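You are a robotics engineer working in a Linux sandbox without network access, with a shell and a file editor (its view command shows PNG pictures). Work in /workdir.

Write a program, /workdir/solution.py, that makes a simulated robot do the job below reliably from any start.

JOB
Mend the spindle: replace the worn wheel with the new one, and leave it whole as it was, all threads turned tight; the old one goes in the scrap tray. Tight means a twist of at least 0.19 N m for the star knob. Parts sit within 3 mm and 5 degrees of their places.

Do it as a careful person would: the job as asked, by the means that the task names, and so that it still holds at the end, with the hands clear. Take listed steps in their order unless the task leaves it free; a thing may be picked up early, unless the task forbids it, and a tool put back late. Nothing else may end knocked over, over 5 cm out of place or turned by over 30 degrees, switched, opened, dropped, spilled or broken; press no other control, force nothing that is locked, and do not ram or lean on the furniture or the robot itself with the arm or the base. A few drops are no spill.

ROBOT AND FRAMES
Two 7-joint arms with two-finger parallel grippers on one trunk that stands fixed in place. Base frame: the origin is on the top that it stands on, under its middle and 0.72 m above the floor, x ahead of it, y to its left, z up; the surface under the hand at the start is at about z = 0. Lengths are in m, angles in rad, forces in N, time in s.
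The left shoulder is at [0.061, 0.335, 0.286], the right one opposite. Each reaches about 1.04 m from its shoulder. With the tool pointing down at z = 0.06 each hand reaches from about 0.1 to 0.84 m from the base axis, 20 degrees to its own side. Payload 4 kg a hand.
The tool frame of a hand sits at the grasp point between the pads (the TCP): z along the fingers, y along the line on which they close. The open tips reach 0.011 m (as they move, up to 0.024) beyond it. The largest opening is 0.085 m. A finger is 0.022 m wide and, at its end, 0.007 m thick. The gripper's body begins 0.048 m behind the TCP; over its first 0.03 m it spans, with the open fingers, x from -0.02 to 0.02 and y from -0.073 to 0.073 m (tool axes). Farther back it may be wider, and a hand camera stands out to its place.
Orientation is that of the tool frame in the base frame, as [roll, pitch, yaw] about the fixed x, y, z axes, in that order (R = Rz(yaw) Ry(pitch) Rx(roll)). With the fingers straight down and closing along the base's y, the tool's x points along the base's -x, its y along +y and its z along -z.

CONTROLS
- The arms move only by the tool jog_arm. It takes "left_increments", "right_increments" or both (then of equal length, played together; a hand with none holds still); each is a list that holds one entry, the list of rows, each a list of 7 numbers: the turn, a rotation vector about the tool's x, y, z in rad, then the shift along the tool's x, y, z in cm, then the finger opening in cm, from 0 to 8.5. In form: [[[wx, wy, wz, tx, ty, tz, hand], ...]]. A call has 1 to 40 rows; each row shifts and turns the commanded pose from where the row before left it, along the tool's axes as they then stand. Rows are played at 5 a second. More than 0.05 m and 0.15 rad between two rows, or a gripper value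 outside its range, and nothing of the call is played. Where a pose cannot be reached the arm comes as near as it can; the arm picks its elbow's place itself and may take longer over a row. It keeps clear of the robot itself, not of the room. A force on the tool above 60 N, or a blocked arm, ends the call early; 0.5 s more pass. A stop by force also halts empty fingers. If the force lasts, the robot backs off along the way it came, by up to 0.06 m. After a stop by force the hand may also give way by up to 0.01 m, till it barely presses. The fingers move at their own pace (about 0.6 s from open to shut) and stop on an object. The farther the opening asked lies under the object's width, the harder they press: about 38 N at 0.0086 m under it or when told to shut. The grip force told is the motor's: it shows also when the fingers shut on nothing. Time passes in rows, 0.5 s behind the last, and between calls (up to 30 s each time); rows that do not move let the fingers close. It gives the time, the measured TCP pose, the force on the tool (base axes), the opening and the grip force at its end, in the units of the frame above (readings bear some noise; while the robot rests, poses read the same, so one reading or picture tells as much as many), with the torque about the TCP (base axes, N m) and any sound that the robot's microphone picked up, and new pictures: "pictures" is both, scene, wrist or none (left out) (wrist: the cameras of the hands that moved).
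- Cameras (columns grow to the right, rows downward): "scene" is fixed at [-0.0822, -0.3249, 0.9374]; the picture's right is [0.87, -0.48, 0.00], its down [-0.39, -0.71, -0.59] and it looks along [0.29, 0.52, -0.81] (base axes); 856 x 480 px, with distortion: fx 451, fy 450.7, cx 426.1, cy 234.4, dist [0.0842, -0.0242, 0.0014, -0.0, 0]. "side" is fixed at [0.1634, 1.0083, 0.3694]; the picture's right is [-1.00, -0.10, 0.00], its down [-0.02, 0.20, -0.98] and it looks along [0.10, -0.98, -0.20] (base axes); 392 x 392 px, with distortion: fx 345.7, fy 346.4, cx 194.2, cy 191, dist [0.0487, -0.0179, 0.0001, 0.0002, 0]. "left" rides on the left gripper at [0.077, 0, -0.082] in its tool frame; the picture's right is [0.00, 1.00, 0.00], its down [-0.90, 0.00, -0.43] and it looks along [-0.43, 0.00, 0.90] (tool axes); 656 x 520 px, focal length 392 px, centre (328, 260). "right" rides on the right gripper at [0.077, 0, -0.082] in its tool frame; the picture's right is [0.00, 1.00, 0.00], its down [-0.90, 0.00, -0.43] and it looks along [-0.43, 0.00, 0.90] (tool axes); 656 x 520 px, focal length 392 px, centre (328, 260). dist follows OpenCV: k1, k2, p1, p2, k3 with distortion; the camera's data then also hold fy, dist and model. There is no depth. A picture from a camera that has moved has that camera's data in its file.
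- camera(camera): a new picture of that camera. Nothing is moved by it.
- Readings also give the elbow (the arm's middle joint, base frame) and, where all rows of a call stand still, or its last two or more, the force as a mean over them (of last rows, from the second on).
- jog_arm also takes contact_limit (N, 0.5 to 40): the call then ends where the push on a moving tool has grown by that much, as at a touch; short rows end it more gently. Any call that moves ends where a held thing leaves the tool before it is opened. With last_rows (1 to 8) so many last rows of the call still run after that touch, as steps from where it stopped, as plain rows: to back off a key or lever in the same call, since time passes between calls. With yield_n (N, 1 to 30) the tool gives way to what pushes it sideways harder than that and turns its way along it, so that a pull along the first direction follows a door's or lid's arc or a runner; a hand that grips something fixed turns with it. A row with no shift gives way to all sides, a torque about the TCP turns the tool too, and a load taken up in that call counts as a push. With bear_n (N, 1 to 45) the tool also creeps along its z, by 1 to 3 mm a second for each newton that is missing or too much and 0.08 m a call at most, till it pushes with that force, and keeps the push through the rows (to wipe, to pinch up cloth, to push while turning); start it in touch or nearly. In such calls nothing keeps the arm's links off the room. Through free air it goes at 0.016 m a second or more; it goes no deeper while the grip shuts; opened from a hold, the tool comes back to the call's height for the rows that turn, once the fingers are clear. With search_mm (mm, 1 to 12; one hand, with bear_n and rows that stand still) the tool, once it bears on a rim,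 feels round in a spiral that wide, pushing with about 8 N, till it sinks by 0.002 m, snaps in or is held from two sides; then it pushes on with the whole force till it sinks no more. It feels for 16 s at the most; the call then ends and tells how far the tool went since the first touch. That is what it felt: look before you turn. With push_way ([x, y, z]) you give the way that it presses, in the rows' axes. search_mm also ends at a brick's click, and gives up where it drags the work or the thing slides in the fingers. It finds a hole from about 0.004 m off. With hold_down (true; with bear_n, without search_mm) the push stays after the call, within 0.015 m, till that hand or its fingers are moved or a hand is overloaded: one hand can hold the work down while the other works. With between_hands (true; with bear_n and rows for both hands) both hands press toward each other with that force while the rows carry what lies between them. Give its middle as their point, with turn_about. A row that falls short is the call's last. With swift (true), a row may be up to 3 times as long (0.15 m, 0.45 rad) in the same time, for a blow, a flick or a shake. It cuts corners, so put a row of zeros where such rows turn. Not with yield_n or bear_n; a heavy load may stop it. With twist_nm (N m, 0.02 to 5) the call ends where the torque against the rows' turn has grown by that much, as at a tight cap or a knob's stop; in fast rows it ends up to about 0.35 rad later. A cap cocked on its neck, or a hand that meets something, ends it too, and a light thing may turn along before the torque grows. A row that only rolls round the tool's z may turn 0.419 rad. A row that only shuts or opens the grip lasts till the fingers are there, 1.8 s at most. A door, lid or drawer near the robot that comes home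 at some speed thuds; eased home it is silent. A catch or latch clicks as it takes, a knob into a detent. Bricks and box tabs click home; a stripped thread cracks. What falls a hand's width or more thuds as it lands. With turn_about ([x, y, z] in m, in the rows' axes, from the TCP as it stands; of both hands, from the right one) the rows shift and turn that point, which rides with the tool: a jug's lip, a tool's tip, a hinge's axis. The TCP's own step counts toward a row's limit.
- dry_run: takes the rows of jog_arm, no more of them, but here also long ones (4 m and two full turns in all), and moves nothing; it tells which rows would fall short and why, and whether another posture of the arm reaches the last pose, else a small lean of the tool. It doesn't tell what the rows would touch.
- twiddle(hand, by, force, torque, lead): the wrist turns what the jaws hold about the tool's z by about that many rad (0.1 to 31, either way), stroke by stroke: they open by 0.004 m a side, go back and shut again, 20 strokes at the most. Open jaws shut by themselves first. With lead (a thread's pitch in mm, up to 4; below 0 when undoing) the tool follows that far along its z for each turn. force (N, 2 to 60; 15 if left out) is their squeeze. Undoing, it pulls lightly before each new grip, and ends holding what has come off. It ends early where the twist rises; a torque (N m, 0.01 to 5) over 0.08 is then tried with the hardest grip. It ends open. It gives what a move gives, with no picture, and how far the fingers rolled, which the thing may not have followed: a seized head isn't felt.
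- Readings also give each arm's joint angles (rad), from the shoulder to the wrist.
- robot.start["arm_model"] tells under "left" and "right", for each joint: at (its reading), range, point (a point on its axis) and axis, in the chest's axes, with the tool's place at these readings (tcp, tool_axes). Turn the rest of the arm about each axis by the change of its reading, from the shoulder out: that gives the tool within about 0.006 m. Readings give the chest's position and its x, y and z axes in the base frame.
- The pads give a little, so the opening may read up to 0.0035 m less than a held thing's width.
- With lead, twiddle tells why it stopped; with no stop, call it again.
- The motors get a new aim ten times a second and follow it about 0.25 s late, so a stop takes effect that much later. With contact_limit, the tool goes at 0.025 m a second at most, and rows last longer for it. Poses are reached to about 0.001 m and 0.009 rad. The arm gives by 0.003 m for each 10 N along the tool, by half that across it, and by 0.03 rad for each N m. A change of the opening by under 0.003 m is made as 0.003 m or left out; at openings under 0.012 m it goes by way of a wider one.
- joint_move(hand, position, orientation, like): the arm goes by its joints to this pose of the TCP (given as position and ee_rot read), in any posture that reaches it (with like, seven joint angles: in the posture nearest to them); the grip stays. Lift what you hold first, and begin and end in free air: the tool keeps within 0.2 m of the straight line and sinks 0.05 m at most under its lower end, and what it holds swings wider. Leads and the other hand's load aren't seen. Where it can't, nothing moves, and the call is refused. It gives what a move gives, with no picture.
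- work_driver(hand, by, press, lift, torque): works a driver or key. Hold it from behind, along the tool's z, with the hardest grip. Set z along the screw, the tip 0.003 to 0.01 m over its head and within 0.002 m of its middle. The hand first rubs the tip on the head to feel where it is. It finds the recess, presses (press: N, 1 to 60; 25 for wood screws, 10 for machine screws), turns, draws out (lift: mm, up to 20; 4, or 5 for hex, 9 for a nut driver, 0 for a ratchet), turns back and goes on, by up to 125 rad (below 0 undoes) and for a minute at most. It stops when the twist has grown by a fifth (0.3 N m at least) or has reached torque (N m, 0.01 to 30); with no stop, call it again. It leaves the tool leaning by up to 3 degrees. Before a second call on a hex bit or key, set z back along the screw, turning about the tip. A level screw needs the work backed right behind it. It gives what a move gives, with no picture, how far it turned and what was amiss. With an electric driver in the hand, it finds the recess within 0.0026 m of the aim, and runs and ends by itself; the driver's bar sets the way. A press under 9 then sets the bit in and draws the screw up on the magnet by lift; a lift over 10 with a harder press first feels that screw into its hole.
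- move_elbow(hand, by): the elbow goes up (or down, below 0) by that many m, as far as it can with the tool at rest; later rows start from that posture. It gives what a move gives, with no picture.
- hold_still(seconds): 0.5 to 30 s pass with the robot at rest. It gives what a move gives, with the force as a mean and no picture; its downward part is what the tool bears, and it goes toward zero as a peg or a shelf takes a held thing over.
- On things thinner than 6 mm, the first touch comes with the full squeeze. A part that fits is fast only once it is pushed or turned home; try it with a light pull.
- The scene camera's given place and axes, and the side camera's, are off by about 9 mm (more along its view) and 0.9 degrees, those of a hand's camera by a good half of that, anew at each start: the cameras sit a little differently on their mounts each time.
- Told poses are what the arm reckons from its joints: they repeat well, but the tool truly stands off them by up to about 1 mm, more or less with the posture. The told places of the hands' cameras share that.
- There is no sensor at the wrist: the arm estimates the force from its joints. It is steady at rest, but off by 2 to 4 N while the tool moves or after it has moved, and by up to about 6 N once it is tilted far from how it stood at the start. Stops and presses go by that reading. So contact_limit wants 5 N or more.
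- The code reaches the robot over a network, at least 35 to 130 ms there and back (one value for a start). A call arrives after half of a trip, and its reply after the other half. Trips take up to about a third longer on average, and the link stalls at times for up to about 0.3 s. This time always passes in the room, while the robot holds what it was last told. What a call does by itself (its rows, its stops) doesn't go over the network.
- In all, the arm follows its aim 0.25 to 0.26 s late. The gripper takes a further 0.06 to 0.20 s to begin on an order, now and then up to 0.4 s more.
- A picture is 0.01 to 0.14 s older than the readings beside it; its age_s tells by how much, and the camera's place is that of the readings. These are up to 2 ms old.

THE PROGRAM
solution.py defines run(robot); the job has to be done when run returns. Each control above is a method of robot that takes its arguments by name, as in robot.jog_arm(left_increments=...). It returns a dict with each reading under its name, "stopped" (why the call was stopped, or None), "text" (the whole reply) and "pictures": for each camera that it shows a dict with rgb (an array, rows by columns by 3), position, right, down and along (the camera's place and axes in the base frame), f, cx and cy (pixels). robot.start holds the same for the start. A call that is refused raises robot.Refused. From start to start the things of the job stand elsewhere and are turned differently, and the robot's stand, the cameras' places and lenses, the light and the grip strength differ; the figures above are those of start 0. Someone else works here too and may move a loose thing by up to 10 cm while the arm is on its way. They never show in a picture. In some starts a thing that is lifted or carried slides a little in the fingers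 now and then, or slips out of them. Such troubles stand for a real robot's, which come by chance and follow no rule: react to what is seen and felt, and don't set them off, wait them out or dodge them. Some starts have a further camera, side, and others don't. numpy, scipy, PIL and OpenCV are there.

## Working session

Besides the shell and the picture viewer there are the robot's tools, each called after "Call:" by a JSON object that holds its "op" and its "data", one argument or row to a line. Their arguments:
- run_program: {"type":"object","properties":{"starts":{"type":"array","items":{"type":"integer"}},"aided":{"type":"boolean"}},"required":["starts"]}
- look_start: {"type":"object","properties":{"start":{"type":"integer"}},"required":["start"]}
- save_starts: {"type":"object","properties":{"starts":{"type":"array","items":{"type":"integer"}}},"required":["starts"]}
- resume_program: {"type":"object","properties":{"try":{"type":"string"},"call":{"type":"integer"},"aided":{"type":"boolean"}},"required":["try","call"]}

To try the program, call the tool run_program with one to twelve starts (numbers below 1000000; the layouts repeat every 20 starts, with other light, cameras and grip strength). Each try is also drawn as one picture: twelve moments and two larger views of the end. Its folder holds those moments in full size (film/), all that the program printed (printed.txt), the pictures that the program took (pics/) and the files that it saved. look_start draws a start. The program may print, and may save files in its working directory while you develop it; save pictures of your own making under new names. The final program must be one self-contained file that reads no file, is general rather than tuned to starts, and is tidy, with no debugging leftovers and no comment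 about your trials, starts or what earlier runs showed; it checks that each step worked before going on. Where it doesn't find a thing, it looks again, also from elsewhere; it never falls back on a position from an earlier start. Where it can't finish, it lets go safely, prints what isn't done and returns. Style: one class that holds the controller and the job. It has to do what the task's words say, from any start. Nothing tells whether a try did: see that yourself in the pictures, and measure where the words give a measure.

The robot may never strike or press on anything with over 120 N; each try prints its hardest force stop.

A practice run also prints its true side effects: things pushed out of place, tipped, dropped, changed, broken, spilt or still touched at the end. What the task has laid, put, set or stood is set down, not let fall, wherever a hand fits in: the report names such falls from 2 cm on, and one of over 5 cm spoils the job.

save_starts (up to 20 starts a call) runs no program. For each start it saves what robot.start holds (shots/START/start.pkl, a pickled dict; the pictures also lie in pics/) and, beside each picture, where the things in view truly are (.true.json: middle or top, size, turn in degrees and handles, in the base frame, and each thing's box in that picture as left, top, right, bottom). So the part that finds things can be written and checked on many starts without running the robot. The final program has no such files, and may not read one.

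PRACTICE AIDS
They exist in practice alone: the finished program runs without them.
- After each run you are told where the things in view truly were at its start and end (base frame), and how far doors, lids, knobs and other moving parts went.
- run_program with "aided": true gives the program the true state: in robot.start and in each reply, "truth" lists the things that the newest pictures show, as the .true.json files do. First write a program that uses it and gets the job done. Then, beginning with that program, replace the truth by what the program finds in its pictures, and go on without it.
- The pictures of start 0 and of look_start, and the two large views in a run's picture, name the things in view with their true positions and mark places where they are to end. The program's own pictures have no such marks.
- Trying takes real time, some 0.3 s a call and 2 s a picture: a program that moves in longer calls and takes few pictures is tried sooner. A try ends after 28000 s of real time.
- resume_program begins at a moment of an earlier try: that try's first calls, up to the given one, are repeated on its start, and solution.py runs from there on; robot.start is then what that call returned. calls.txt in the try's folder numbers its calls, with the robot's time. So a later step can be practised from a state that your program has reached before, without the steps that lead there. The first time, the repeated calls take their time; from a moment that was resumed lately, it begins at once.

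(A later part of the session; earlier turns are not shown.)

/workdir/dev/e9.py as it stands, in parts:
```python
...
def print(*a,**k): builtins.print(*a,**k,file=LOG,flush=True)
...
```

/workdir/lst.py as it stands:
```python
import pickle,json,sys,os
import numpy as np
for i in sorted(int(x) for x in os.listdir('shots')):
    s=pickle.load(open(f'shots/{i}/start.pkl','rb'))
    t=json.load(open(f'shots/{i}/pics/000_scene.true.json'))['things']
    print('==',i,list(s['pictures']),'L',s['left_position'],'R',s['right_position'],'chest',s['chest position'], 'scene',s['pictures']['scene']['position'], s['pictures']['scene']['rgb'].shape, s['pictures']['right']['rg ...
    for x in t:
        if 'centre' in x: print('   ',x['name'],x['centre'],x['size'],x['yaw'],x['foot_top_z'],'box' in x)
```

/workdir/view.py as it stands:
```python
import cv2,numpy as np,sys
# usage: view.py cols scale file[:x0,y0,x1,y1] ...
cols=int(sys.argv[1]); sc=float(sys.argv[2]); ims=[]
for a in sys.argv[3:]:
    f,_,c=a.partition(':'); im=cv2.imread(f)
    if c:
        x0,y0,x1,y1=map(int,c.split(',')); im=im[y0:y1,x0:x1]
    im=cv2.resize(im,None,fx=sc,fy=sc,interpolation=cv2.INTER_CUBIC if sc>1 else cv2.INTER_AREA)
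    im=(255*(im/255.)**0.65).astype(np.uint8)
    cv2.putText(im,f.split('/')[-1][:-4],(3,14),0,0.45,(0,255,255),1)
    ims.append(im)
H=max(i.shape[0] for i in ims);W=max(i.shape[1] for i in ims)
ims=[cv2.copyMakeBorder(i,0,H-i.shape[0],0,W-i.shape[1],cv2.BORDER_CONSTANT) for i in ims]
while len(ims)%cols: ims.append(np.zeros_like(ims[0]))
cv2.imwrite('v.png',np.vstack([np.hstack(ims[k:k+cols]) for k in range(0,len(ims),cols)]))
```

```bash
cd /workdir && python3 lst.py | cut -c1-220 | head -50; cat dev/e9.py
```

```text
== 0 ['scene', 'right', 'left', 'side'] L [0.478, 0.4525, 0.361] R [0.3758, -0.0192, 0.328] chest [0.0001, -0.0, 0.2858] scene [-0.0822 -0.3249  0.9374] (480, 856, 3) (520, 656, 3)
    spacer ring [0.193, 0.07, 0.024] [0.042, 0.042, 0.008] -90.0 [0.02, 0.028] False
    new wheel [0.154, 0.23, 0.018] [0.054, 0.054, 0.036] 78.0 [0.0, 0.036] True
    clamping flange [0.193, 0.07, 0.071] [0.042, 0.042, 0.013] -90.0 [0.064, 0.077] True
    star knob [0.193, 0.07, 0.091] [0.041, 0.041, 0.026] -90.0 [0.078, 0.104] True
    worn wheel [0.193, 0.07, 0.046] [0.054, 0.054, 0.036] -90.0 [0.028, 0.064] True
    leaflet [0.515, 0.013, 0.133] [0.42, 0.193, 0.265] -94.0 [0.0, 0.265] True
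    scrap tray [0.218, -0.15, 0.013] [0.13, 0.11, 0.025] -90.0 [0.0, 0.025] True
== 1 ['scene', 'right', 'left', 'side'] L [0.4534, -0.0802, 0.2856] R [0.4097, -0.4307, 0.3855] chest [-0.0, -0.0001, 0.2858] scene [-0.4262 -0.1776  1.0829] (480, 856, 3) (520, 656, 3)
    spacer ring [0.228, -0.168, 0.024] [0.042, 0.042, 0.008] -45.0 [0.02, 0.028] False
    new wheel [0.117, -0.02, 0.018] [0.054, 0.054, 0.036] 62.0 [0.0, 0.036] True
    clamping flange [0.228, -0.168, 0.071] [0.042, 0.042, 0.013] -45.0 [0.064, 0.077] True
    star knob [0.228, -0.168, 0.091] [0.041, 0.041, 0.026] -45.0 [0.078, 0.104] True
    worn wheel [0.228, -0.168, 0.046] [0.054, 0.054, 0.036] -45.0 [0.028, 0.064] True
    leaflet [0.421, -0.048, 0.133] [0.42, 0.193, 0.265] -39.0 [0.0, 0.265] True
    scrap tray [0.402, -0.305, 0.013] [0.13, 0.11, 0.025] -45.0 [0.0, 0.025] True
== 2 ['scene', 'right', 'left', 'side'] L [0.4307, 0.3864, 0.2801] R [0.3761, 0.0044, 0.3516] chest [-0.0001, -0.0001, 0.2856] scene [-0.3443  0.5121  0.7089] (480, 856, 3) (520, 656, 3)
    spacer ring [0.193, 0.07, 0.024] [0.042, 0.042, 0.008] -90.0 [0.02, 0.028] True
    new wheel [0.155, 0.366, 0.018] [0.054, 0.054, 0.036] -24.0 [0.0, 0.036] True
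    clamping flange [0.193, 0.07, 0.071] [0.042, 0.042, 0.013] -90.0 [0.064, 0.077] True
    star knob [0.193, 0.07, 0.091] [0.041, 0.041, 0.026] -90.0 [0.078, 0.104] True
    worn wheel [0.193, 0.07, 0.046] [0.054, 0.054, 0.036] -90.0 [0.028, 0.064] True
    leaflet [0.49, 0.023, 0.133] [0.42, 0.193, 0.265] -77.0 [0.0, 0.265] True
    scrap tray [0.218, -0.15, 0.013] [0.13, 0.11, 0.025] -90.0 [0.0, 0.025] True
== 3 ['scene', 'right', 'left', 'side'] L [0.3527, 0.1309, 0.3865] R [0.4711, -0.271, 0.2918] chest [0.0001, 0.0, 0.2859] scene [0.1044 0.6451 0.6066] (480, 856, 3) (520, 656, 3)
    spacer ring [0.243, -0.03, 0.024] [0.042, 0.042, 0.008] -90.0 [0.02, 0.028] True
    new wheel [0.236, 0.179, 0.018] [0.054, 0.054, 0.036] -80.0 [0.0, 0.036] True
    clamping flange [0.243, -0.03, 0.071] [0.042, 0.042, 0.013] -90.0 [0.064, 0.077] True
    star knob [0.243, -0.03, 0.091] [0.041, 0.041, 0.026] -90.0 [0.078, 0.104] True
    worn wheel [0.243, -0.03, 0.046] [0.054, 0.054, 0.036] -90.0 [0.028, 0.064] True
    scrap tray [0.268, -0.25, 0.013] [0.13, 0.11, 0.025] -90.0 [0.0, 0.025] True
    leaflet [0.536, 0.041, 0.133] [0.42, 0.193, 0.265] -99.0 [0.0, 0.265] True
== 4 ['scene', 'right', 'left', 'side'] L [0.4439, 0.1204, 0.2883] R [0.4811, -0.2528, 0.3014] chest [0.0001, -0.0, 0.286] scene [ 0.0585 -0.4577  0.8517] (480, 856, 3) (520, 656, 3)
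    spacer ring [0.243, 0.02, 0.024] [0.042, 0.042, 0.008] -90.0 [0.02, 0.028] False
    new wheel [0.363, 0.034, 0.018] [0.054, 0.054, 0.036] 88.0 [0.0, 0.036] True
    clamping flange [0.243, 0.02, 0.071] [0.042, 0.042, 0.013] -90.0 [0.064, 0.077] True
    star knob [0.243, 0.02, 0.091] [0.041, 0.041, 0.026] -90.0 [0.078, 0.104] True
    worn wheel [0.243, 0.02, 0.046] [0.054, 0.054, 0.036] -90.0 [0.028, 0.064] True
    leaflet [0.572, 0.084, 0.133] [0.42, 0.193, 0.265] -86.0 [0.0, 0.265] True
    scrap tray [0.268, -0.2, 0.013] [0.13, 0.11, 0.025] -90.0 [0.0, 0.025] True
== 5 ['scene', 'right', 'left', 'side'] L [0.456, 0.0611, 0.3631] R [0.3843, -0.2528, 0.3827] chest [-0.0001, 0.0001, 0.2859] scene [0.5907 0.4929 0.6159] (480, 856, 3) (520, 656, 3)
    spacer ring [0.243, -0.03, 0.024] [0.042, 0.042, 0.008] -90.0 [0.02, 0.028] True
    new wheel [0.276, 0.12, 0.018] [0.054, 0.054, 0.036] -37.0 [0.0, 0.036] True
    clamping flange [0.243, -0.03, 0.071] [0.042, 0.042, 0.013] -90.0 [0.064, 0.077] True
    star knob [0.243, -0.03, 0.091] [0.041, 0.041, 0.026] -90.0 [0.078, 0.104] True
    worn wheel [0.243, -0.03, 0.046] [0.054, 0.054, 0.036] -90.0 [0.028, 0.064] True
    leaflet [0.526, 0.054, 0.133] [0.42, 0.193, 0.265] -82.0 [0.0, 0.265] True
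    scrap tray [0.268, -0.25, 0.013] [0.13, 0.11, 0.025] -90.0 [0.0, 0.025] True
== 6 ['scene', 'right', 'left', 'side'] L [0.36, 0.109, 0.3741] R [0.4539, -0.2989, 0.3303] chest [0.0001, 0.0001, 0.2857] scene [-0.1632  0.3764  0.732 ] (480, 856, 3) (520, 656, 3)
    spacer ring [0.243, -0.03, 0.024] [0.042, 0.042, 0.008] -90.0 [0.02, 0.028] False
import builtins
LOG=open('log.txt','w')
def print(*a,**k): builtins.print(*a,**k,file=LOG,flush=True)
class C(B):
    def show(s,h):
        l=s.last
        t=[x for x in l['truth'] if 'centre' in x]
        st={x['name']:(x['centre'],x['tilt'],x['yaw']) for x in t}
        ch={k:v for k,v in st.items() if k!='new wheel' and getattr(s,'st',{}).get(k,v)!=v}
        s.st={**getattr(s,'st',{}),**st}
        w=s.st['new wheel']; p,R=s.pose(h)
        extra=[x for x in l['text'].split('\n') if not x.startswith(('left_','right_','time_s','chest')) and 'joints allow' not in x]
        print(f"t={l['time_s']:.1f} p={p} w={l[h+'_grip_width']} wheel={w} inhand={R.T@(np.array(w[0])-p)}",ch or '',extra or '')
def run(robot):
    b=C(robot); h='right'
    S=b.truth('star knob'); S[2]=0
    W=b.truth('new wheel'); W[2]=0
    R=down(-0.6)
    p=b.pose('left')[0]; b.go('left',[p[0],p[1],0.36],down()); b.go('left',[0.36,0.45,0.38],down(0.9))
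    p=b.pose(h)[0]; b.go(h,[p[0],p[1],0.36],down()); b.go(h,S+[0,0,0.36],R); b.snap('scene','s0'); b.go(h,S+[0,0,0.18],R)
    for k in range(4):
        b.go(h,W+[0,0,0.16],R,g=8.5); b.snap(h,f'h{k}')
        W=np.array(b.st['new wheel'][0]); W[2]=0
        b.go(h,W+[0,0,0.08],R); b.snap(h,f'l{k}')
        W2=np.array(b.st['new wheel'][0]); W2[2]=0
        if np.linalg.norm(W2-W)>0.003:
            W=W2; b.go(h,W+[0,0,0.08],R)
        if b.st['new wheel'][1] not in (0,180): break
        b.go(h,W+[0,0,0.03],R,step=0.015)
        b.hand(h,4.0,2)
        b.go(h,W+[0,0,0.06],R,step=0.02)
        b.go(h,W+[0,0,0.16],R,step=0.03)
        b.go(h,(W+S)/2+[0,0,0.16],R,step=0.03)
        b.go(h,S+[0,0,0.16],R,step=0.03); b.snap(h,f'c{k}')
        b.hand(h,4.0,5)
        b.go(h,W+[0,0,0.16],R,step=0.03)
        if b.last[h+'_grip_width']<0.045:
            b.snap('scene',f'drop{k}'); b.hand(h,8.5,5); continue
        b.go(h,W+[0,0,0.05],R,step=0.03)
        b.go(h,W+[0,0,0.02],R,contact_limit=6)
        b.hand(h,8.5)
    b.go(h,W+[0,0,0.16],R,g=8.5)
```

```bash
cd /workdir && python3 - <<'E'
import pickle,json,os,numpy as np
for i in range(20):
    s=pickle.load(open(f'shots/{i}/start.pkl','rb'))
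    t={x['name']:x for x in json.load(open(f'shots/{i}/pics/000_scene.true.json'))['things'] if 'centre' in x}
    f=lambda n:t[n]['centre'][:2] if n in t else None
    print(i,'S',f('star knob'),'W',f('new wheel'),'T',f('scrap tray'),'Lf',f('leaflet'),t['leaflet']['yaw'],'cam',np.round(s['pictures']['scene']['position'],2),'side' in s['pictures'],'L',np.round(s['left_position'],2),'R',np.round(s['right_position'],2))
E
python3 view.py 2 0.8 start0/pics/000_scene.png start0/pics/000_right.png start0/pics/000_left.png start0/pics/000_side.png
```

```text
0 S [0.193, 0.07] W [0.154, 0.23] T [0.218, -0.15] Lf [0.515, 0.013] -94.0 cam [-0.08 -0.32  0.94] True L [0.48 0.45 0.36] R [ 0.38 -0.02  0.33]
1 S [0.228, -0.168] W [0.117, -0.02] T [0.402, -0.305] Lf [0.421, -0.048] -39.0 cam [-0.43 -0.18  1.08] True L [ 0.45 -0.08  0.29] R [ 0.41 -0.43  0.39]
2 S [0.193, 0.07] W [0.155, 0.366] T [0.218, -0.15] Lf [0.49, 0.023] -77.0 cam [-0.34  0.51  0.71] True L [0.43 0.39 0.28] R [0.38 0.   0.35]
3 S [0.243, -0.03] W [0.236, 0.179] T [0.268, -0.25] Lf [0.536, 0.041] -99.0 cam [0.1  0.65 0.61] True L [0.35 0.13 0.39] R [ 0.47 -0.27  0.29]
4 S [0.243, 0.02] W [0.363, 0.034] T [0.268, -0.2] Lf [0.572, 0.084] -86.0 cam [ 0.06 -0.46  0.85] True L [0.44 0.12 0.29] R [ 0.48 -0.25  0.3 ]
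5 S [0.243, -0.03] W [0.276, 0.12] T [0.268, -0.25] Lf [0.526, 0.054] -82.0 cam [0.59 0.49 0.62] True L [0.46 0.06 0.36] R [ 0.38 -0.25  0.38]
6 S [0.243, -0.03] W [0.22, 0.145] T [0.268, -0.25] Lf [0.573, -0.053] -89.0 cam [-0.16  0.38  0.73] True L [0.36 0.11 0.37] R [ 0.45 -0.3   0.33]
7 S [0.243, 0.02] W [0.298, 0.22] T [0.268, -0.2] Lf [0.535, 0.059] -94.0 cam [-0.24 -0.48  0.61] True L [0.4  0.23 0.29] R [ 0.49 -0.23  0.31]
8 S [0.243, 0.02] W [0.221, 0.171] T [0.268, -0.2] Lf [0.519, -0.071] -107.0 cam [-0.21 -0.34  0.77] True L [0.43 0.17 0.36] R [ 0.43 -0.17  0.3 ]
9 S [0.243, 0.02] W [0.158, -0.028] T [0.268, -0.2] Lf [0.509, -0.068] -103.0 cam [-0.09  0.41  0.77] True L [0.45 0.09 0.34] R [ 0.46 -0.28  0.36]
10 S [0.193, 0.07] W [0.321, 0.217] T [0.218, -0.15] Lf [0.504, 0.023] -84.0 cam [0.39 0.68 0.82] True L [0.44 0.4  0.39] R [ 0.37 -0.08  0.35]
11 S [0.243, 0.02] W [0.338, 0.23] T [0.268, -0.2] Lf [0.561, -0.081] -101.0 cam [0.12 0.87 0.91] True L [0.42 0.19 0.37] R [ 0.36 -0.11  0.38]
12 S [0.243, 0.02] W [0.356, 0.151] T [0.268, -0.2] Lf [0.539, 0.003] -91.0 cam [0.02 0.39 0.84] True L [0.42 0.19 0.38] R [ 0.42 -0.19  0.36]
13 S [0.243, -0.03] W [0.374, 0.029] T [0.268, -0.25] Lf [0.548, 0.033] -92.0 cam [-0.01 -0.46  0.86] True L [0.37 0.09 0.34] R [ 0.47 -0.28  0.34]
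14 S [0.193, 0.02] W [0.28, 0.185] T [0.218, -0.2] Lf [0.522, 0.029] -84.0 cam [-0.13  0.29  0.83] True L [0.41 0.2  0.33] R [ 0.43 -0.16  0.32]
15 S [0.243, -0.03] W [0.353, 0.129] T [0.268, -0.25] Lf [0.536, 0.082] -81.0 cam [-0.04 -0.58  0.73] True L [0.45 0.09 0.3 ] R [ 0.37 -0.28  0.34]
16 S [0.243, 0.02] W [0.274, 0.31] T [0.268, -0.2] Lf [0.53, 0.008] -75.0 cam [-0.18  0.35  0.83] True L [0.41 0.21 0.35] R [ 0.43 -0.15  0.32]
17 S [0.243, 0.02] W [0.217, 0.158] T [0.268, -0.2] Lf [0.509, -0.059] -107.0 cam [-0.26 -0.27  0.77] True L [0.43 0.17 0.35] R [ 0.43 -0.16  0.35]
18 S [0.243, 0.02] W [0.108, 0.04] T [0.268, -0.2] Lf [0.548, 0.049] -102.0 cam [-0.3  -0.33  0.84] True L [0.44 0.13 0.31] R [ 0.49 -0.24  0.33]
19 S [0.193, -0.03] W [0.063, 0.222] T [0.218, -0.25] Lf [0.503, -0.022] -87.0 cam [-0.41  0.47  0.69] True L [0.43 0.15 0.3 ] R [ 0.45 -0.31  0.32]
```

View /workdir/v.png

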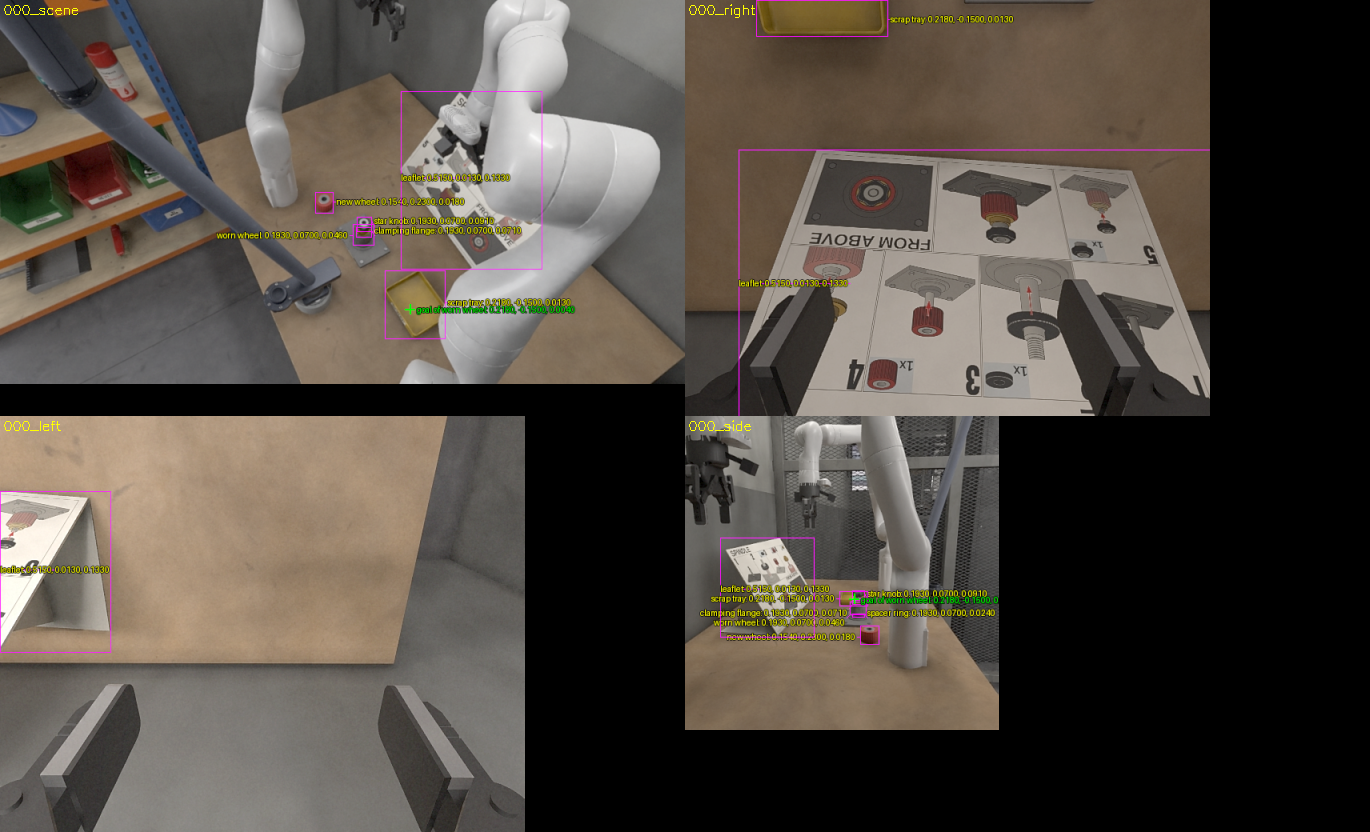

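```bash
cd /workdir && cat > pk.py <<'E'
import cv2,numpy as np,sys,pickle
# usage: pk.py cols scale file.pkl[:x0,y0,x1,y1] ...
cols=int(sys.argv[1]); sc=float(sys.argv[2]); ims=[]
for a in sys.argv[3:]:
    f,_,c=a.partition(':'); im=pickle.load(open(f,'rb'))['pic']['rgb'][:,:,::-1]
    if c:
        x0,y0,x1,y1=map(int,c.split(',')); im=im[y0:y1,x0:x1]
    im=cv2.resize(np.ascontiguousarray(im),None,fx=sc,fy=sc,interpolation=cv2.INTER_CUBIC if sc>1 else cv2.INTER_AREA)
    im=(255*(im/255.)**0.65).astype(np.uint8)
    cv2.putText(im,'/'.join(f.split('/')[-2:])[:-4],(3,14),0,0.45,(0,255,255),1)
    ims.append(im)
H=max(i.shape[0] for i in ims);W=max(i.shape[1] for i in ims)
ims=[cv2.copyMakeBorder(i,0,H-i.shape[0],0,W-i.shape[1],cv2.BORDER_CONSTANT) for i in ims]
while len(ims)%cols: ims.append(np.zeros_like(ims[0]))
cv2.imwrite('v.png',np.vstack([np.hstack(ims[k:k+cols]) for k in range(0,len(ims),cols)]))
E
ls runs/00[2-6]_start0/*.pkl | tr '\n' ' ' | sed 's/runs\///g;s/_start0//g'; C=168,120,488,480; python3 pk.py 5 1.0 runs/002_start0/a3.pkl:$C runs/004_start0/c0.pkl:$C runs/004_start0/c2.pkl:$C runs/004_start0/c4.pkl:$C runs/005_start0/f0.pkl:$C runs/005_start0/f2.pkl:$C runs/005_start0/f4.pkl:$C runs/005_start0/f6.pkl:$C runs/005_start0/f10.pkl:$C runs/006_start0/g1.pkl:$C runs/006_start0/g3.pkl:$C runs/006_start0/g4.pkl:$C runs/006_start0/g5.pkl:$C runs/006_start0/g6.pkl:$C runs/006_start0/g7.pkl:$C
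```

```text
002/a1.pkl 002/a2.pkl 002/a3.pkl 002/a4.pkl 002/a5.pkl 002/d3.pkl 002/d5.pkl 002/s3.pkl 002/s5.pkl 003/b0.pkl 003/b1.pkl 004/c0.pkl 004/c1.pkl 004/c2.pkl 004/c3.pkl 004/c4.pkl 004/c5.pkl 005/f0.pkl 005/f1.pkl 005/f10.pkl 005/f11.pkl 005/f2.pkl 005/f3.pkl 005/f4.pkl 005/f5.pkl 005/f6.pkl 005/f7.pkl 005/f8.pkl 005/f9.pkl 006/g0.pkl 006/g1.pkl 006/g2.pkl 006/g3.pkl 006/g4.pkl 006/g5.pkl 006/g6.pkl 006/g7.pkl 
```

View /workdir/v.png

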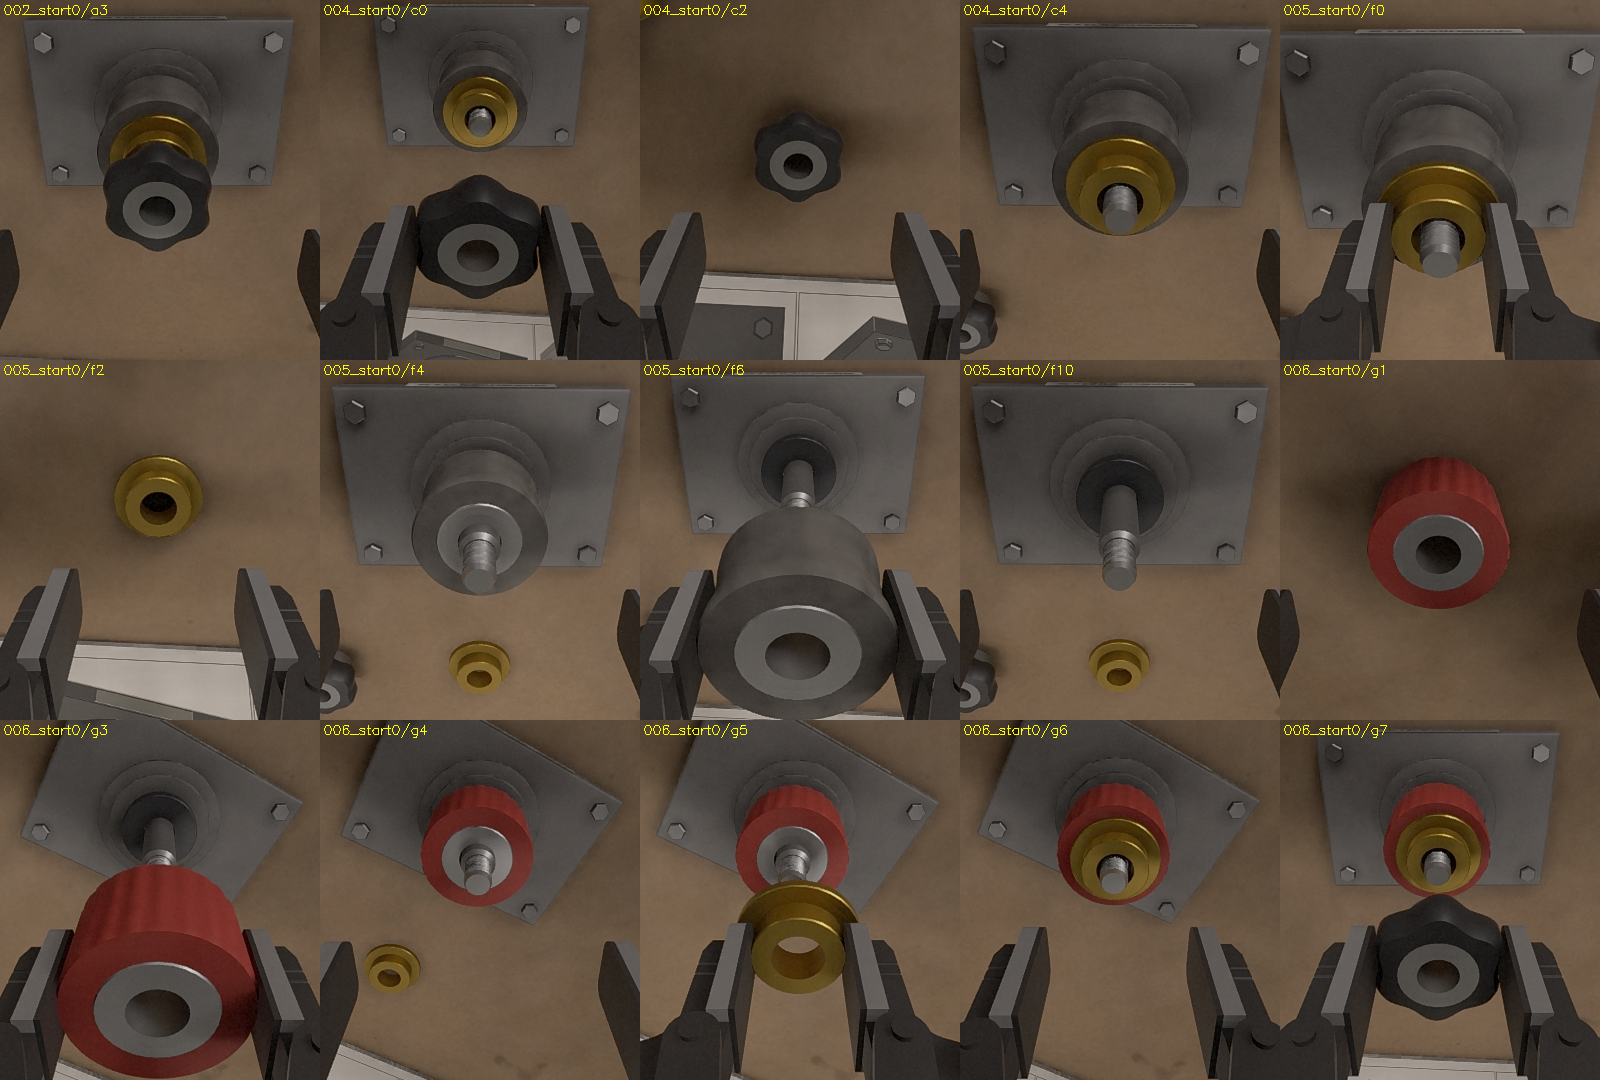

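```bash
cd /workdir && python3 - <<'E'
import pickle,numpy as np
np.set_printoptions(precision=3,suppress=True,linewidth=160)
s=pickle.load(open('shots/0/start.pkl','rb'))
for h in('left','right'):
    m=s['arm_model'][h]
    print(h,type(m), list(m) if isinstance(m,dict) else len(m))
    for k,v in m.items(): print('  ',k,np.array(v).round(3).tolist())
for i in range(20):
    s=pickle.load(open(f'shots/{i}/start.pkl','rb'))
    print(i,np.array(s['left_joint angles']).round(1),np.array(s['right_joint angles']).round(1))
E
ls runs/010_start1 runs/010_start1/pics | tr '\n' ' '; cat runs/010_start1/pics/$(ls runs/010_start1/pics | grep json | tail -1) | head -c 900
```

```text
left <class 'dict'> ['at', 'range', 'point', 'axis', 'slides', 'tcp', 'tool_axes']
   at [0.18, 0.322, 0.68, 1.356, -0.199, 1.531, -2.66]
   range [[-3.054, 3.054], [-2.199, 2.199], [-3.054, 3.054], [0.035, 2.531], [-3.054, 3.054], [-2.042, 2.042], [-3.054, 3.054]]
   point [[0.06, 0.33, -0.128], [0.061, 0.335, 0.0], [0.128, 0.33, 0.2], [0.196, 0.312, 0.398], [0.383, 0.403, 0.389], [0.477, 0.452, 0.385], [0.478, 0.452, 0.217]]
   axis [[0.0, 0.0, -1.0], [0.179, 0.984, 0.0], [0.311, -0.057, 0.949], [-0.447, 0.872, 0.199], [0.886, 0.463, -0.038], [-0.463, 0.886, 0.002], [0.001, 0.002, -1.0]]
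runs/010_start1: calls.txt film film.png left_a.pkl left_b.pkl left_c.pkl pics printed.txt right_a.pkl right_b.pkl right_c.pkl scene0.pkl side0.pkl solution.py  runs/010_start1/pics: 000_left.json 000_left.png 000_right.json 000_right.png 000_scene.json 000_scene.png 000_side.json 000_side.png 006_scene.json 006_scene.png 007_side.json 007_side.png 141_right.json 141_right.png 143_right.json 143_right.png 145_right.json 145_right.png 148_left.json 148_left.png 150_left.json 150_left.png 152_left.json 152_left.png {"position": [0.2867, 0.2502, 0.5144], "right": [-0.6482, 0.7592, 0.0604], "down": [0.7468, 0.6181, 0.2453], "along": [0.149, 0.2041, -0.9676], "f": 392.3, "cx": 328.0, "cy": 260.0, "age_s": 0.031}Traceback (most recent call last):
  File "<stdin>", line 7, in <module>
numpy._core._exceptions._UFuncOutputCastingError: Cannot cast ufunc 'multiply' output from dtype('float64') to dtype('bool') with casting rule 'same_kind'
```

```bash
cd /workdir && cat dev/e8.py | head -40; python3 pk.py 4 0.6 $(for s in 18 19 2 1; do for n in right_a right_b right_c scene0; do echo runs/010_start$s/$n.pkl; done; done)
```

```text
def path(b,h,pts,yaw0,tilt0=0):
    rows=[];p0,R0=b.pose(h);y0,t0=yaw0,tilt0
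    for p,y,t in pts:
        n=max(1,int(np.ceil(abs(y-y0)/1.5)))
        a=p0.copy()
        for k in range(1,n+1):
            q=a+(np.array(p)-a)*k/n; R=down(y0+(y-y0)*k/n,t0+(t-t0)*k/n)
            rows+=b.rows(h,q,R,step=9,rstep=9,frm=(p0,R0)); p0,R0=q,R
        y0,t0=y,t
    return rows
def run(robot):
    b=B(robot)
    W=b.truth('new wheel'); W[2]=0
    for h in('left','right'):
        p=b.pose(h)[0]; b.go(h,[p[0],p[1],0.42],down())
    sg={'left':1,'right':-1}
    for h in('left','right'):
        b.go(h,[0.36,0.52*sg[h],0.42],down(1.4*sg[h])); print(b.last[h+'_joint angles'],b.last[h+'_elbow'])
    b.snap('scene','scene0')
    if 'side' in robot.start['pictures']: b.snap('side','side0')
    print('wheel',W)
    for h in('right','left'):
        s=sg[h]
        for t in (0,0.3,-0.3,0.6,-0.6):
            out=''
            for y in np.arange(-1.5,4.8,0.52)*s:
                R=down(y,t)
                pts=[([0.28,0.05*s,0.42],1.4*s,0),([0.28,0.05*s,0.2],y,0),(W+[0,0,0.16]-R[:,2]*0.02,y,t),(W+[0,0,0.03],y,t)]
                tx=robot.dry_run(**{h+'_increments':[path(b,h,pts,1.4*s)]})['text']
                out+='O' if 'every row' in tx else ('a' if 'another posture' in tx else '.')
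            print(h,t,out)
    for h in('right','left'):
        s=sg[h]
        b.go(h,[0.24,0.05*s,0.42],down(0)); b.snap(h,h+'_a'); print(b.last[h+'_joint angles'])
        b.go(h,[0.30,0.05*s,0.42],down(0,0.4)); b.snap(h,h+'_b'); print(b.last[h+'_joint angles'])
        b.go(h,[0.36,0.52*s,0.42],down(1.4*s)); b.snap(h,h+'_c')
```

View /workdir/v.png

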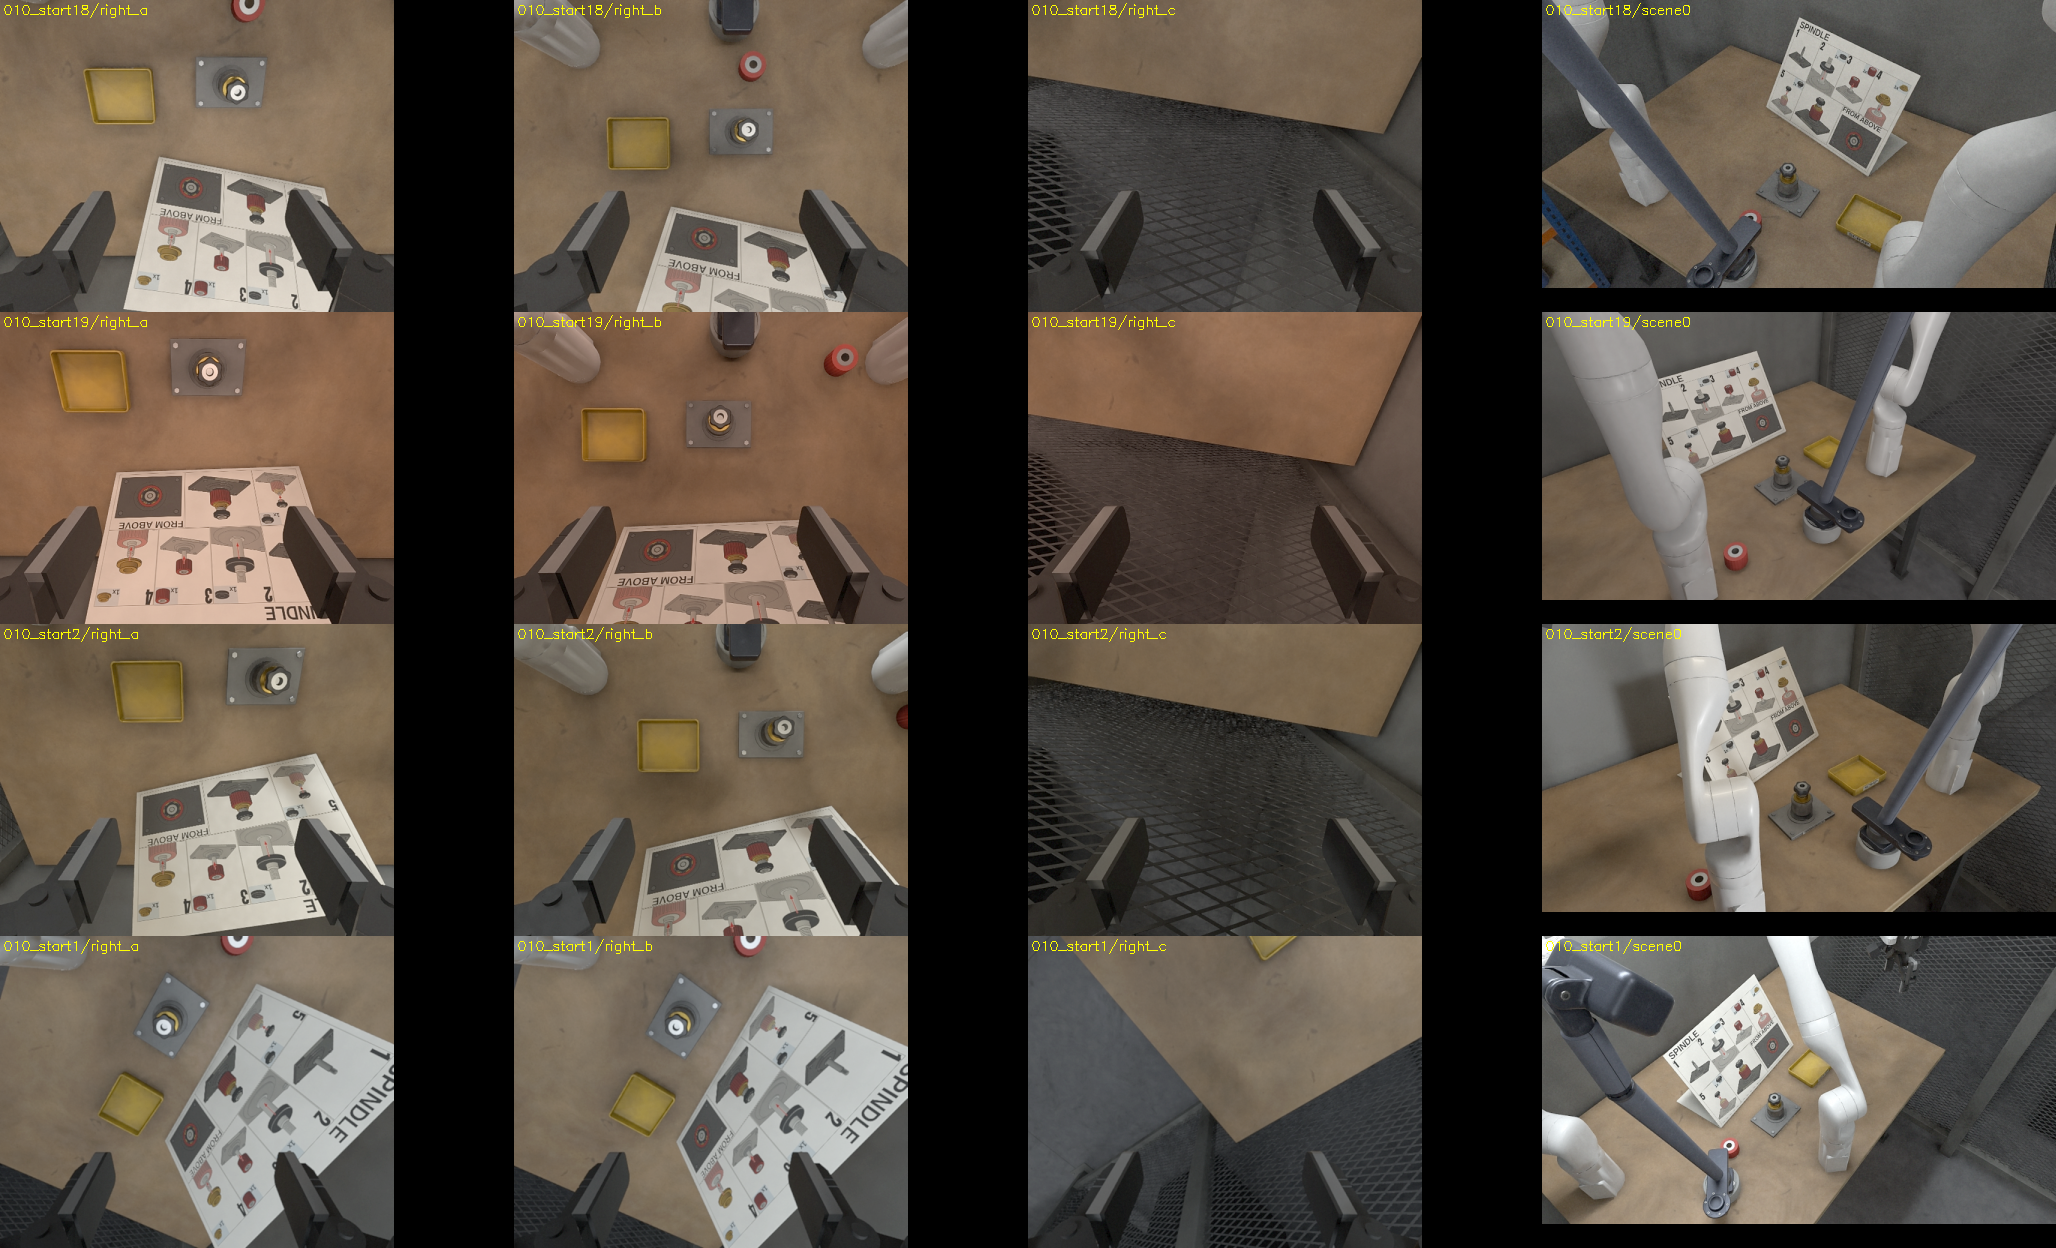

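```bash
cd /workdir && cat > dev/col.py <<'E'
import pickle,numpy as np,cv2,glob
np.set_printoptions(precision=2,suppress=True,linewidth=170)
def proj(pic,P):
    d=np.asarray(P,float)-pic['position']; z=d@pic['along']
    return np.stack([pic['cx']+pic['f']*(d@pic['right'])/z,pic['cy']+pic['f']*(d@pic['down'])/z],-1)
def col(pic,P):
    uv=np.round(proj(pic,P)).astype(int); im=cv2.GaussianBlur(pic['rgb'].astype(np.float32),(0,0),1)
    ok=(uv[:,0]>=0)&(uv[:,0]<656)&(uv[:,1]>=0)&(uv[:,1]<520)
    c=np.log(im[uv[ok,1],uv[ok,0]]+4)
    return np.stack([c[:,0]-c[:,1],c[:,2]-c[:,1],c[:,1]],1)
t=np.linspace(0,6.28,60)
ring=lambda c,r,z:np.stack([c[0]+r*np.cos(t),c[1]+r*np.sin(t),z+0*t],1)
for f in sorted(glob.glob('runs/010*/*_b.pkl')):
    d=pickle.load(open(f,'rb')); pic=d['pic']; T={x['name']:x['centre'] for x in d['truth'] if 'centre' in x}
    if 'star knob' not in T: continue
    tb=col(pic,ring(T['star knob'],0.11,0)); m=np.median(tb,0)
    s=f'{f[9:]:22} table {m} sd {np.median(abs(tb-m),0)*1.5}'
    s+=f" plate {np.median(col(pic,ring(T['star knob'],0.043,0.01)),0)-m}"
    if 'scrap tray' in T: s+=f" tray {np.median(col(pic,ring(T['scrap tray'],0.03,0.004)),0)-m}"
    if 'new wheel' in T:
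        c=col(pic,ring(T['new wheel'],0.021,0.036))
        if len(c): s+=f" red {np.percentile(c,70,0)-m}"
    c=col(pic,ring(T['leaflet'],0.08,0.13)); s+=f" paper {np.percentile(c,50,0)-m}"
    print(s)
E
python3 dev/col.py; python3 - <<'E'
import pickle,numpy as np
for i in range(20):
    s=pickle.load(open(f'/workdir/shots/{i}/start.pkl','rb'))
    print(i,np.array(s['left_joint angles']).round(1),np.array(s['right_joint angles']).round(1), round(s['pictures']['left']['f']),round(s['pictures']['right']['f']),s['pictures']['scene'].get('model'))
print(np.round(s['arm_model']['right']['axis'],2).tolist(), s['arm_model']['right']['tool_axes'])
E
```

```text
start1/left_b.pkl      table [ 0.16 -0.23  4.4 ] sd [0.01 0.02 0.15] plate [-0.2   0.24 -0.12] red [0.3  0.24 0.29] paper [-0.18  0.2   0.16]
start1/right_b.pkl     table [ 0.15 -0.21  4.27] sd [0.01 0.02 0.12] plate [-0.19  0.24  0.01] red [-0.19  0.25  1.17] paper [-0.17  0.19  0.77]
start18/left_b.pkl     table [ 0.19 -0.24  4.2 ] sd [0.01 0.02 0.09] plate [-0.2   0.24 -0.03] red [ 0.74  0.18 -0.32] paper [-0.18  0.2   0.81]
start18/right_b.pkl    table [ 0.23 -0.29  4.26] sd [0.01 0.01 0.08] plate [-0.19  0.23 -0.16] tray [ 0.03 -0.54  0.16] red [0.67 0.23 0.06] paper [-0.18  0.2   0.89]
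start19/left_b.pkl     table [ 0.24 -0.28  4.35] sd [0.01 0.01 0.08] plate [-0.19  0.24 -0.02] red [0.36 0.24 0.04] paper [-0.18  0.21  0.57]
start19/right_b.pkl    table [ 0.45 -0.41  4.03] sd [0.01 0.02 0.08] plate [-0.19  0.25 -0.06] red [0.74 0.24 0.1 ] paper [-0.2   0.23  0.74]
start2/left_b.pkl      table [ 0.25 -0.35  4.3 ] sd [0.01 0.01 0.07] plate [-0.18  0.23 -0.22] red [ 0.53  0.14 -0.26] paper [-0.2   0.25  0.55]
start2/right_b.pkl     table [ 0.24 -0.36  4.22] sd [0.01 0.01 0.07] plate [-0.19  0.23 -0.05] tray [ 0.05 -0.62  0.2 ] red [ 1.17  0.03 -1.58] paper [-0.2   0.25  0.66]
0 [ 0.2  0.3  0.7  1.4 -0.2  1.5 -2.7] [ 0.7  0.3 -0.1  1.4  0.   1.4  2.3] 392 392 radial
1 [ 0.8  0.6  0.1  1.  -0.   1.5  2.4] [ 0.8  0.3  1.4  1.5 -0.3  1.6 -2.5] 392 392 radial
2 [ 0.7  0.3  1.1  1.8 -0.3  1.3 -2.7] [ 0.8  0.4  0.   1.3 -0.   1.5  2.3] 392 392 radial
3 [ 0.2  0.1 -0.4  1.5  0.1  1.5  2.5] [-0.6  0.6 -1.3  1.6  0.6  1.4  2.5] 392 392 radial
4 [ 0.2  0.4 -0.5  1.5  0.2  1.3  2.5] [-0.6  0.6 -1.2  1.5  0.5  1.5  2.4] 392 392 radial
5 [ 0.3  0.5 -0.5  1.2  0.2  1.6  2.4] [ 2.2 -0.5  1.3  1.6  0.5  1.7  2.3] 392 392 radial
6 [ 0.3  0.2 -0.4  1.5  0.1  1.5  2.4] [-0.8  0.6 -1.5  1.5  0.6  1.6  2.5] 392 392 radial
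7 [-0.7  0.5 -1.5  1.7  0.5  1.4  2.3] [-0.4  0.6 -1.2  1.4  0.5  1.5  2.4] 392 392 radial
8 [-0.   0.2 -0.6  1.5  0.1  1.5  2.6] [-0.2  0.3 -0.8  1.6  0.2  1.3  2.5] 392 392 radial
9 [ 0.3  0.4 -0.4  1.3  0.1  1.5  2.5] [-0.7  0.6 -1.5  1.4  0.6  1.6  2.4] 392 392 radial
10 [ 0.7  0.3  1.3  1.4 -0.3  1.6 -2.6] [ 0.4  0.2 -0.3  1.5  0.1  1.4  2.4] 392 392 radial
11 [-0.1  0.2 -0.6  1.5  0.1  1.5  2.7] [ 0.3  0.2 -0.4  1.5  0.1  1.5  2.5] 392 392 radial
12 [-0.5  0.4 -1.3  1.4  0.4  1.6  2.4] [-0.3  0.3 -0.8  1.5  0.2  1.5  2.6] 392 392 radial
13 [ 0.4  0.2 -0.4  1.5  0.1  1.4  2.4] [-0.7  0.6 -1.4  1.5  0.6  1.6  2.4] 392 392 radial
14 [-0.2  0.2 -0.7  1.6  0.2  1.4  2.6] [-0.1  0.3 -0.8  1.5  0.2  1.4  2.5] 392 392 radial
15 [ 0.2  0.4 -0.5  1.4  0.2  1.4  2.4] [ 2.  -0.5  1.2  1.8  0.5  1.6  2.3] 392 392 radial
16 [-0.5  0.3 -1.2  1.5  0.3  1.5  2.5] [-0.1  0.3 -0.8  1.5  0.2  1.4  2.5] 392 392 radial
17 [-0.   0.3 -0.6  1.4  0.1  1.5  2.6] [-0.1  0.3 -0.8  1.4  0.2  1.5  2.5] 392 392 radial
18 [ 0.   0.4 -0.6  1.5  0.2  1.4  2.5] [-0.5  0.5 -1.1  1.4  0.5  1.5  2.5] 392 392 radial
19 [-0.   0.3 -0.7  1.5  0.2  1.3  2.5] [-0.8  0.6 -1.5  1.6  0.6  1.6  2.4] 392 392 radial
[[0.0, 0.0, 1.0], [0.75, 0.66, 0.0], [-0.38, 0.44, -0.81], [-0.52, 0.63, 0.58], [-0.76, -0.64, 0.01], [-0.64, 0.76, -0.0], [-0.0, -0.0, 1.0]] [[-1.0, 0.0014, -0.0009], [0.0014, 1.0, 0.0001], [0.0009, 0.0001, -1.0]]
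```

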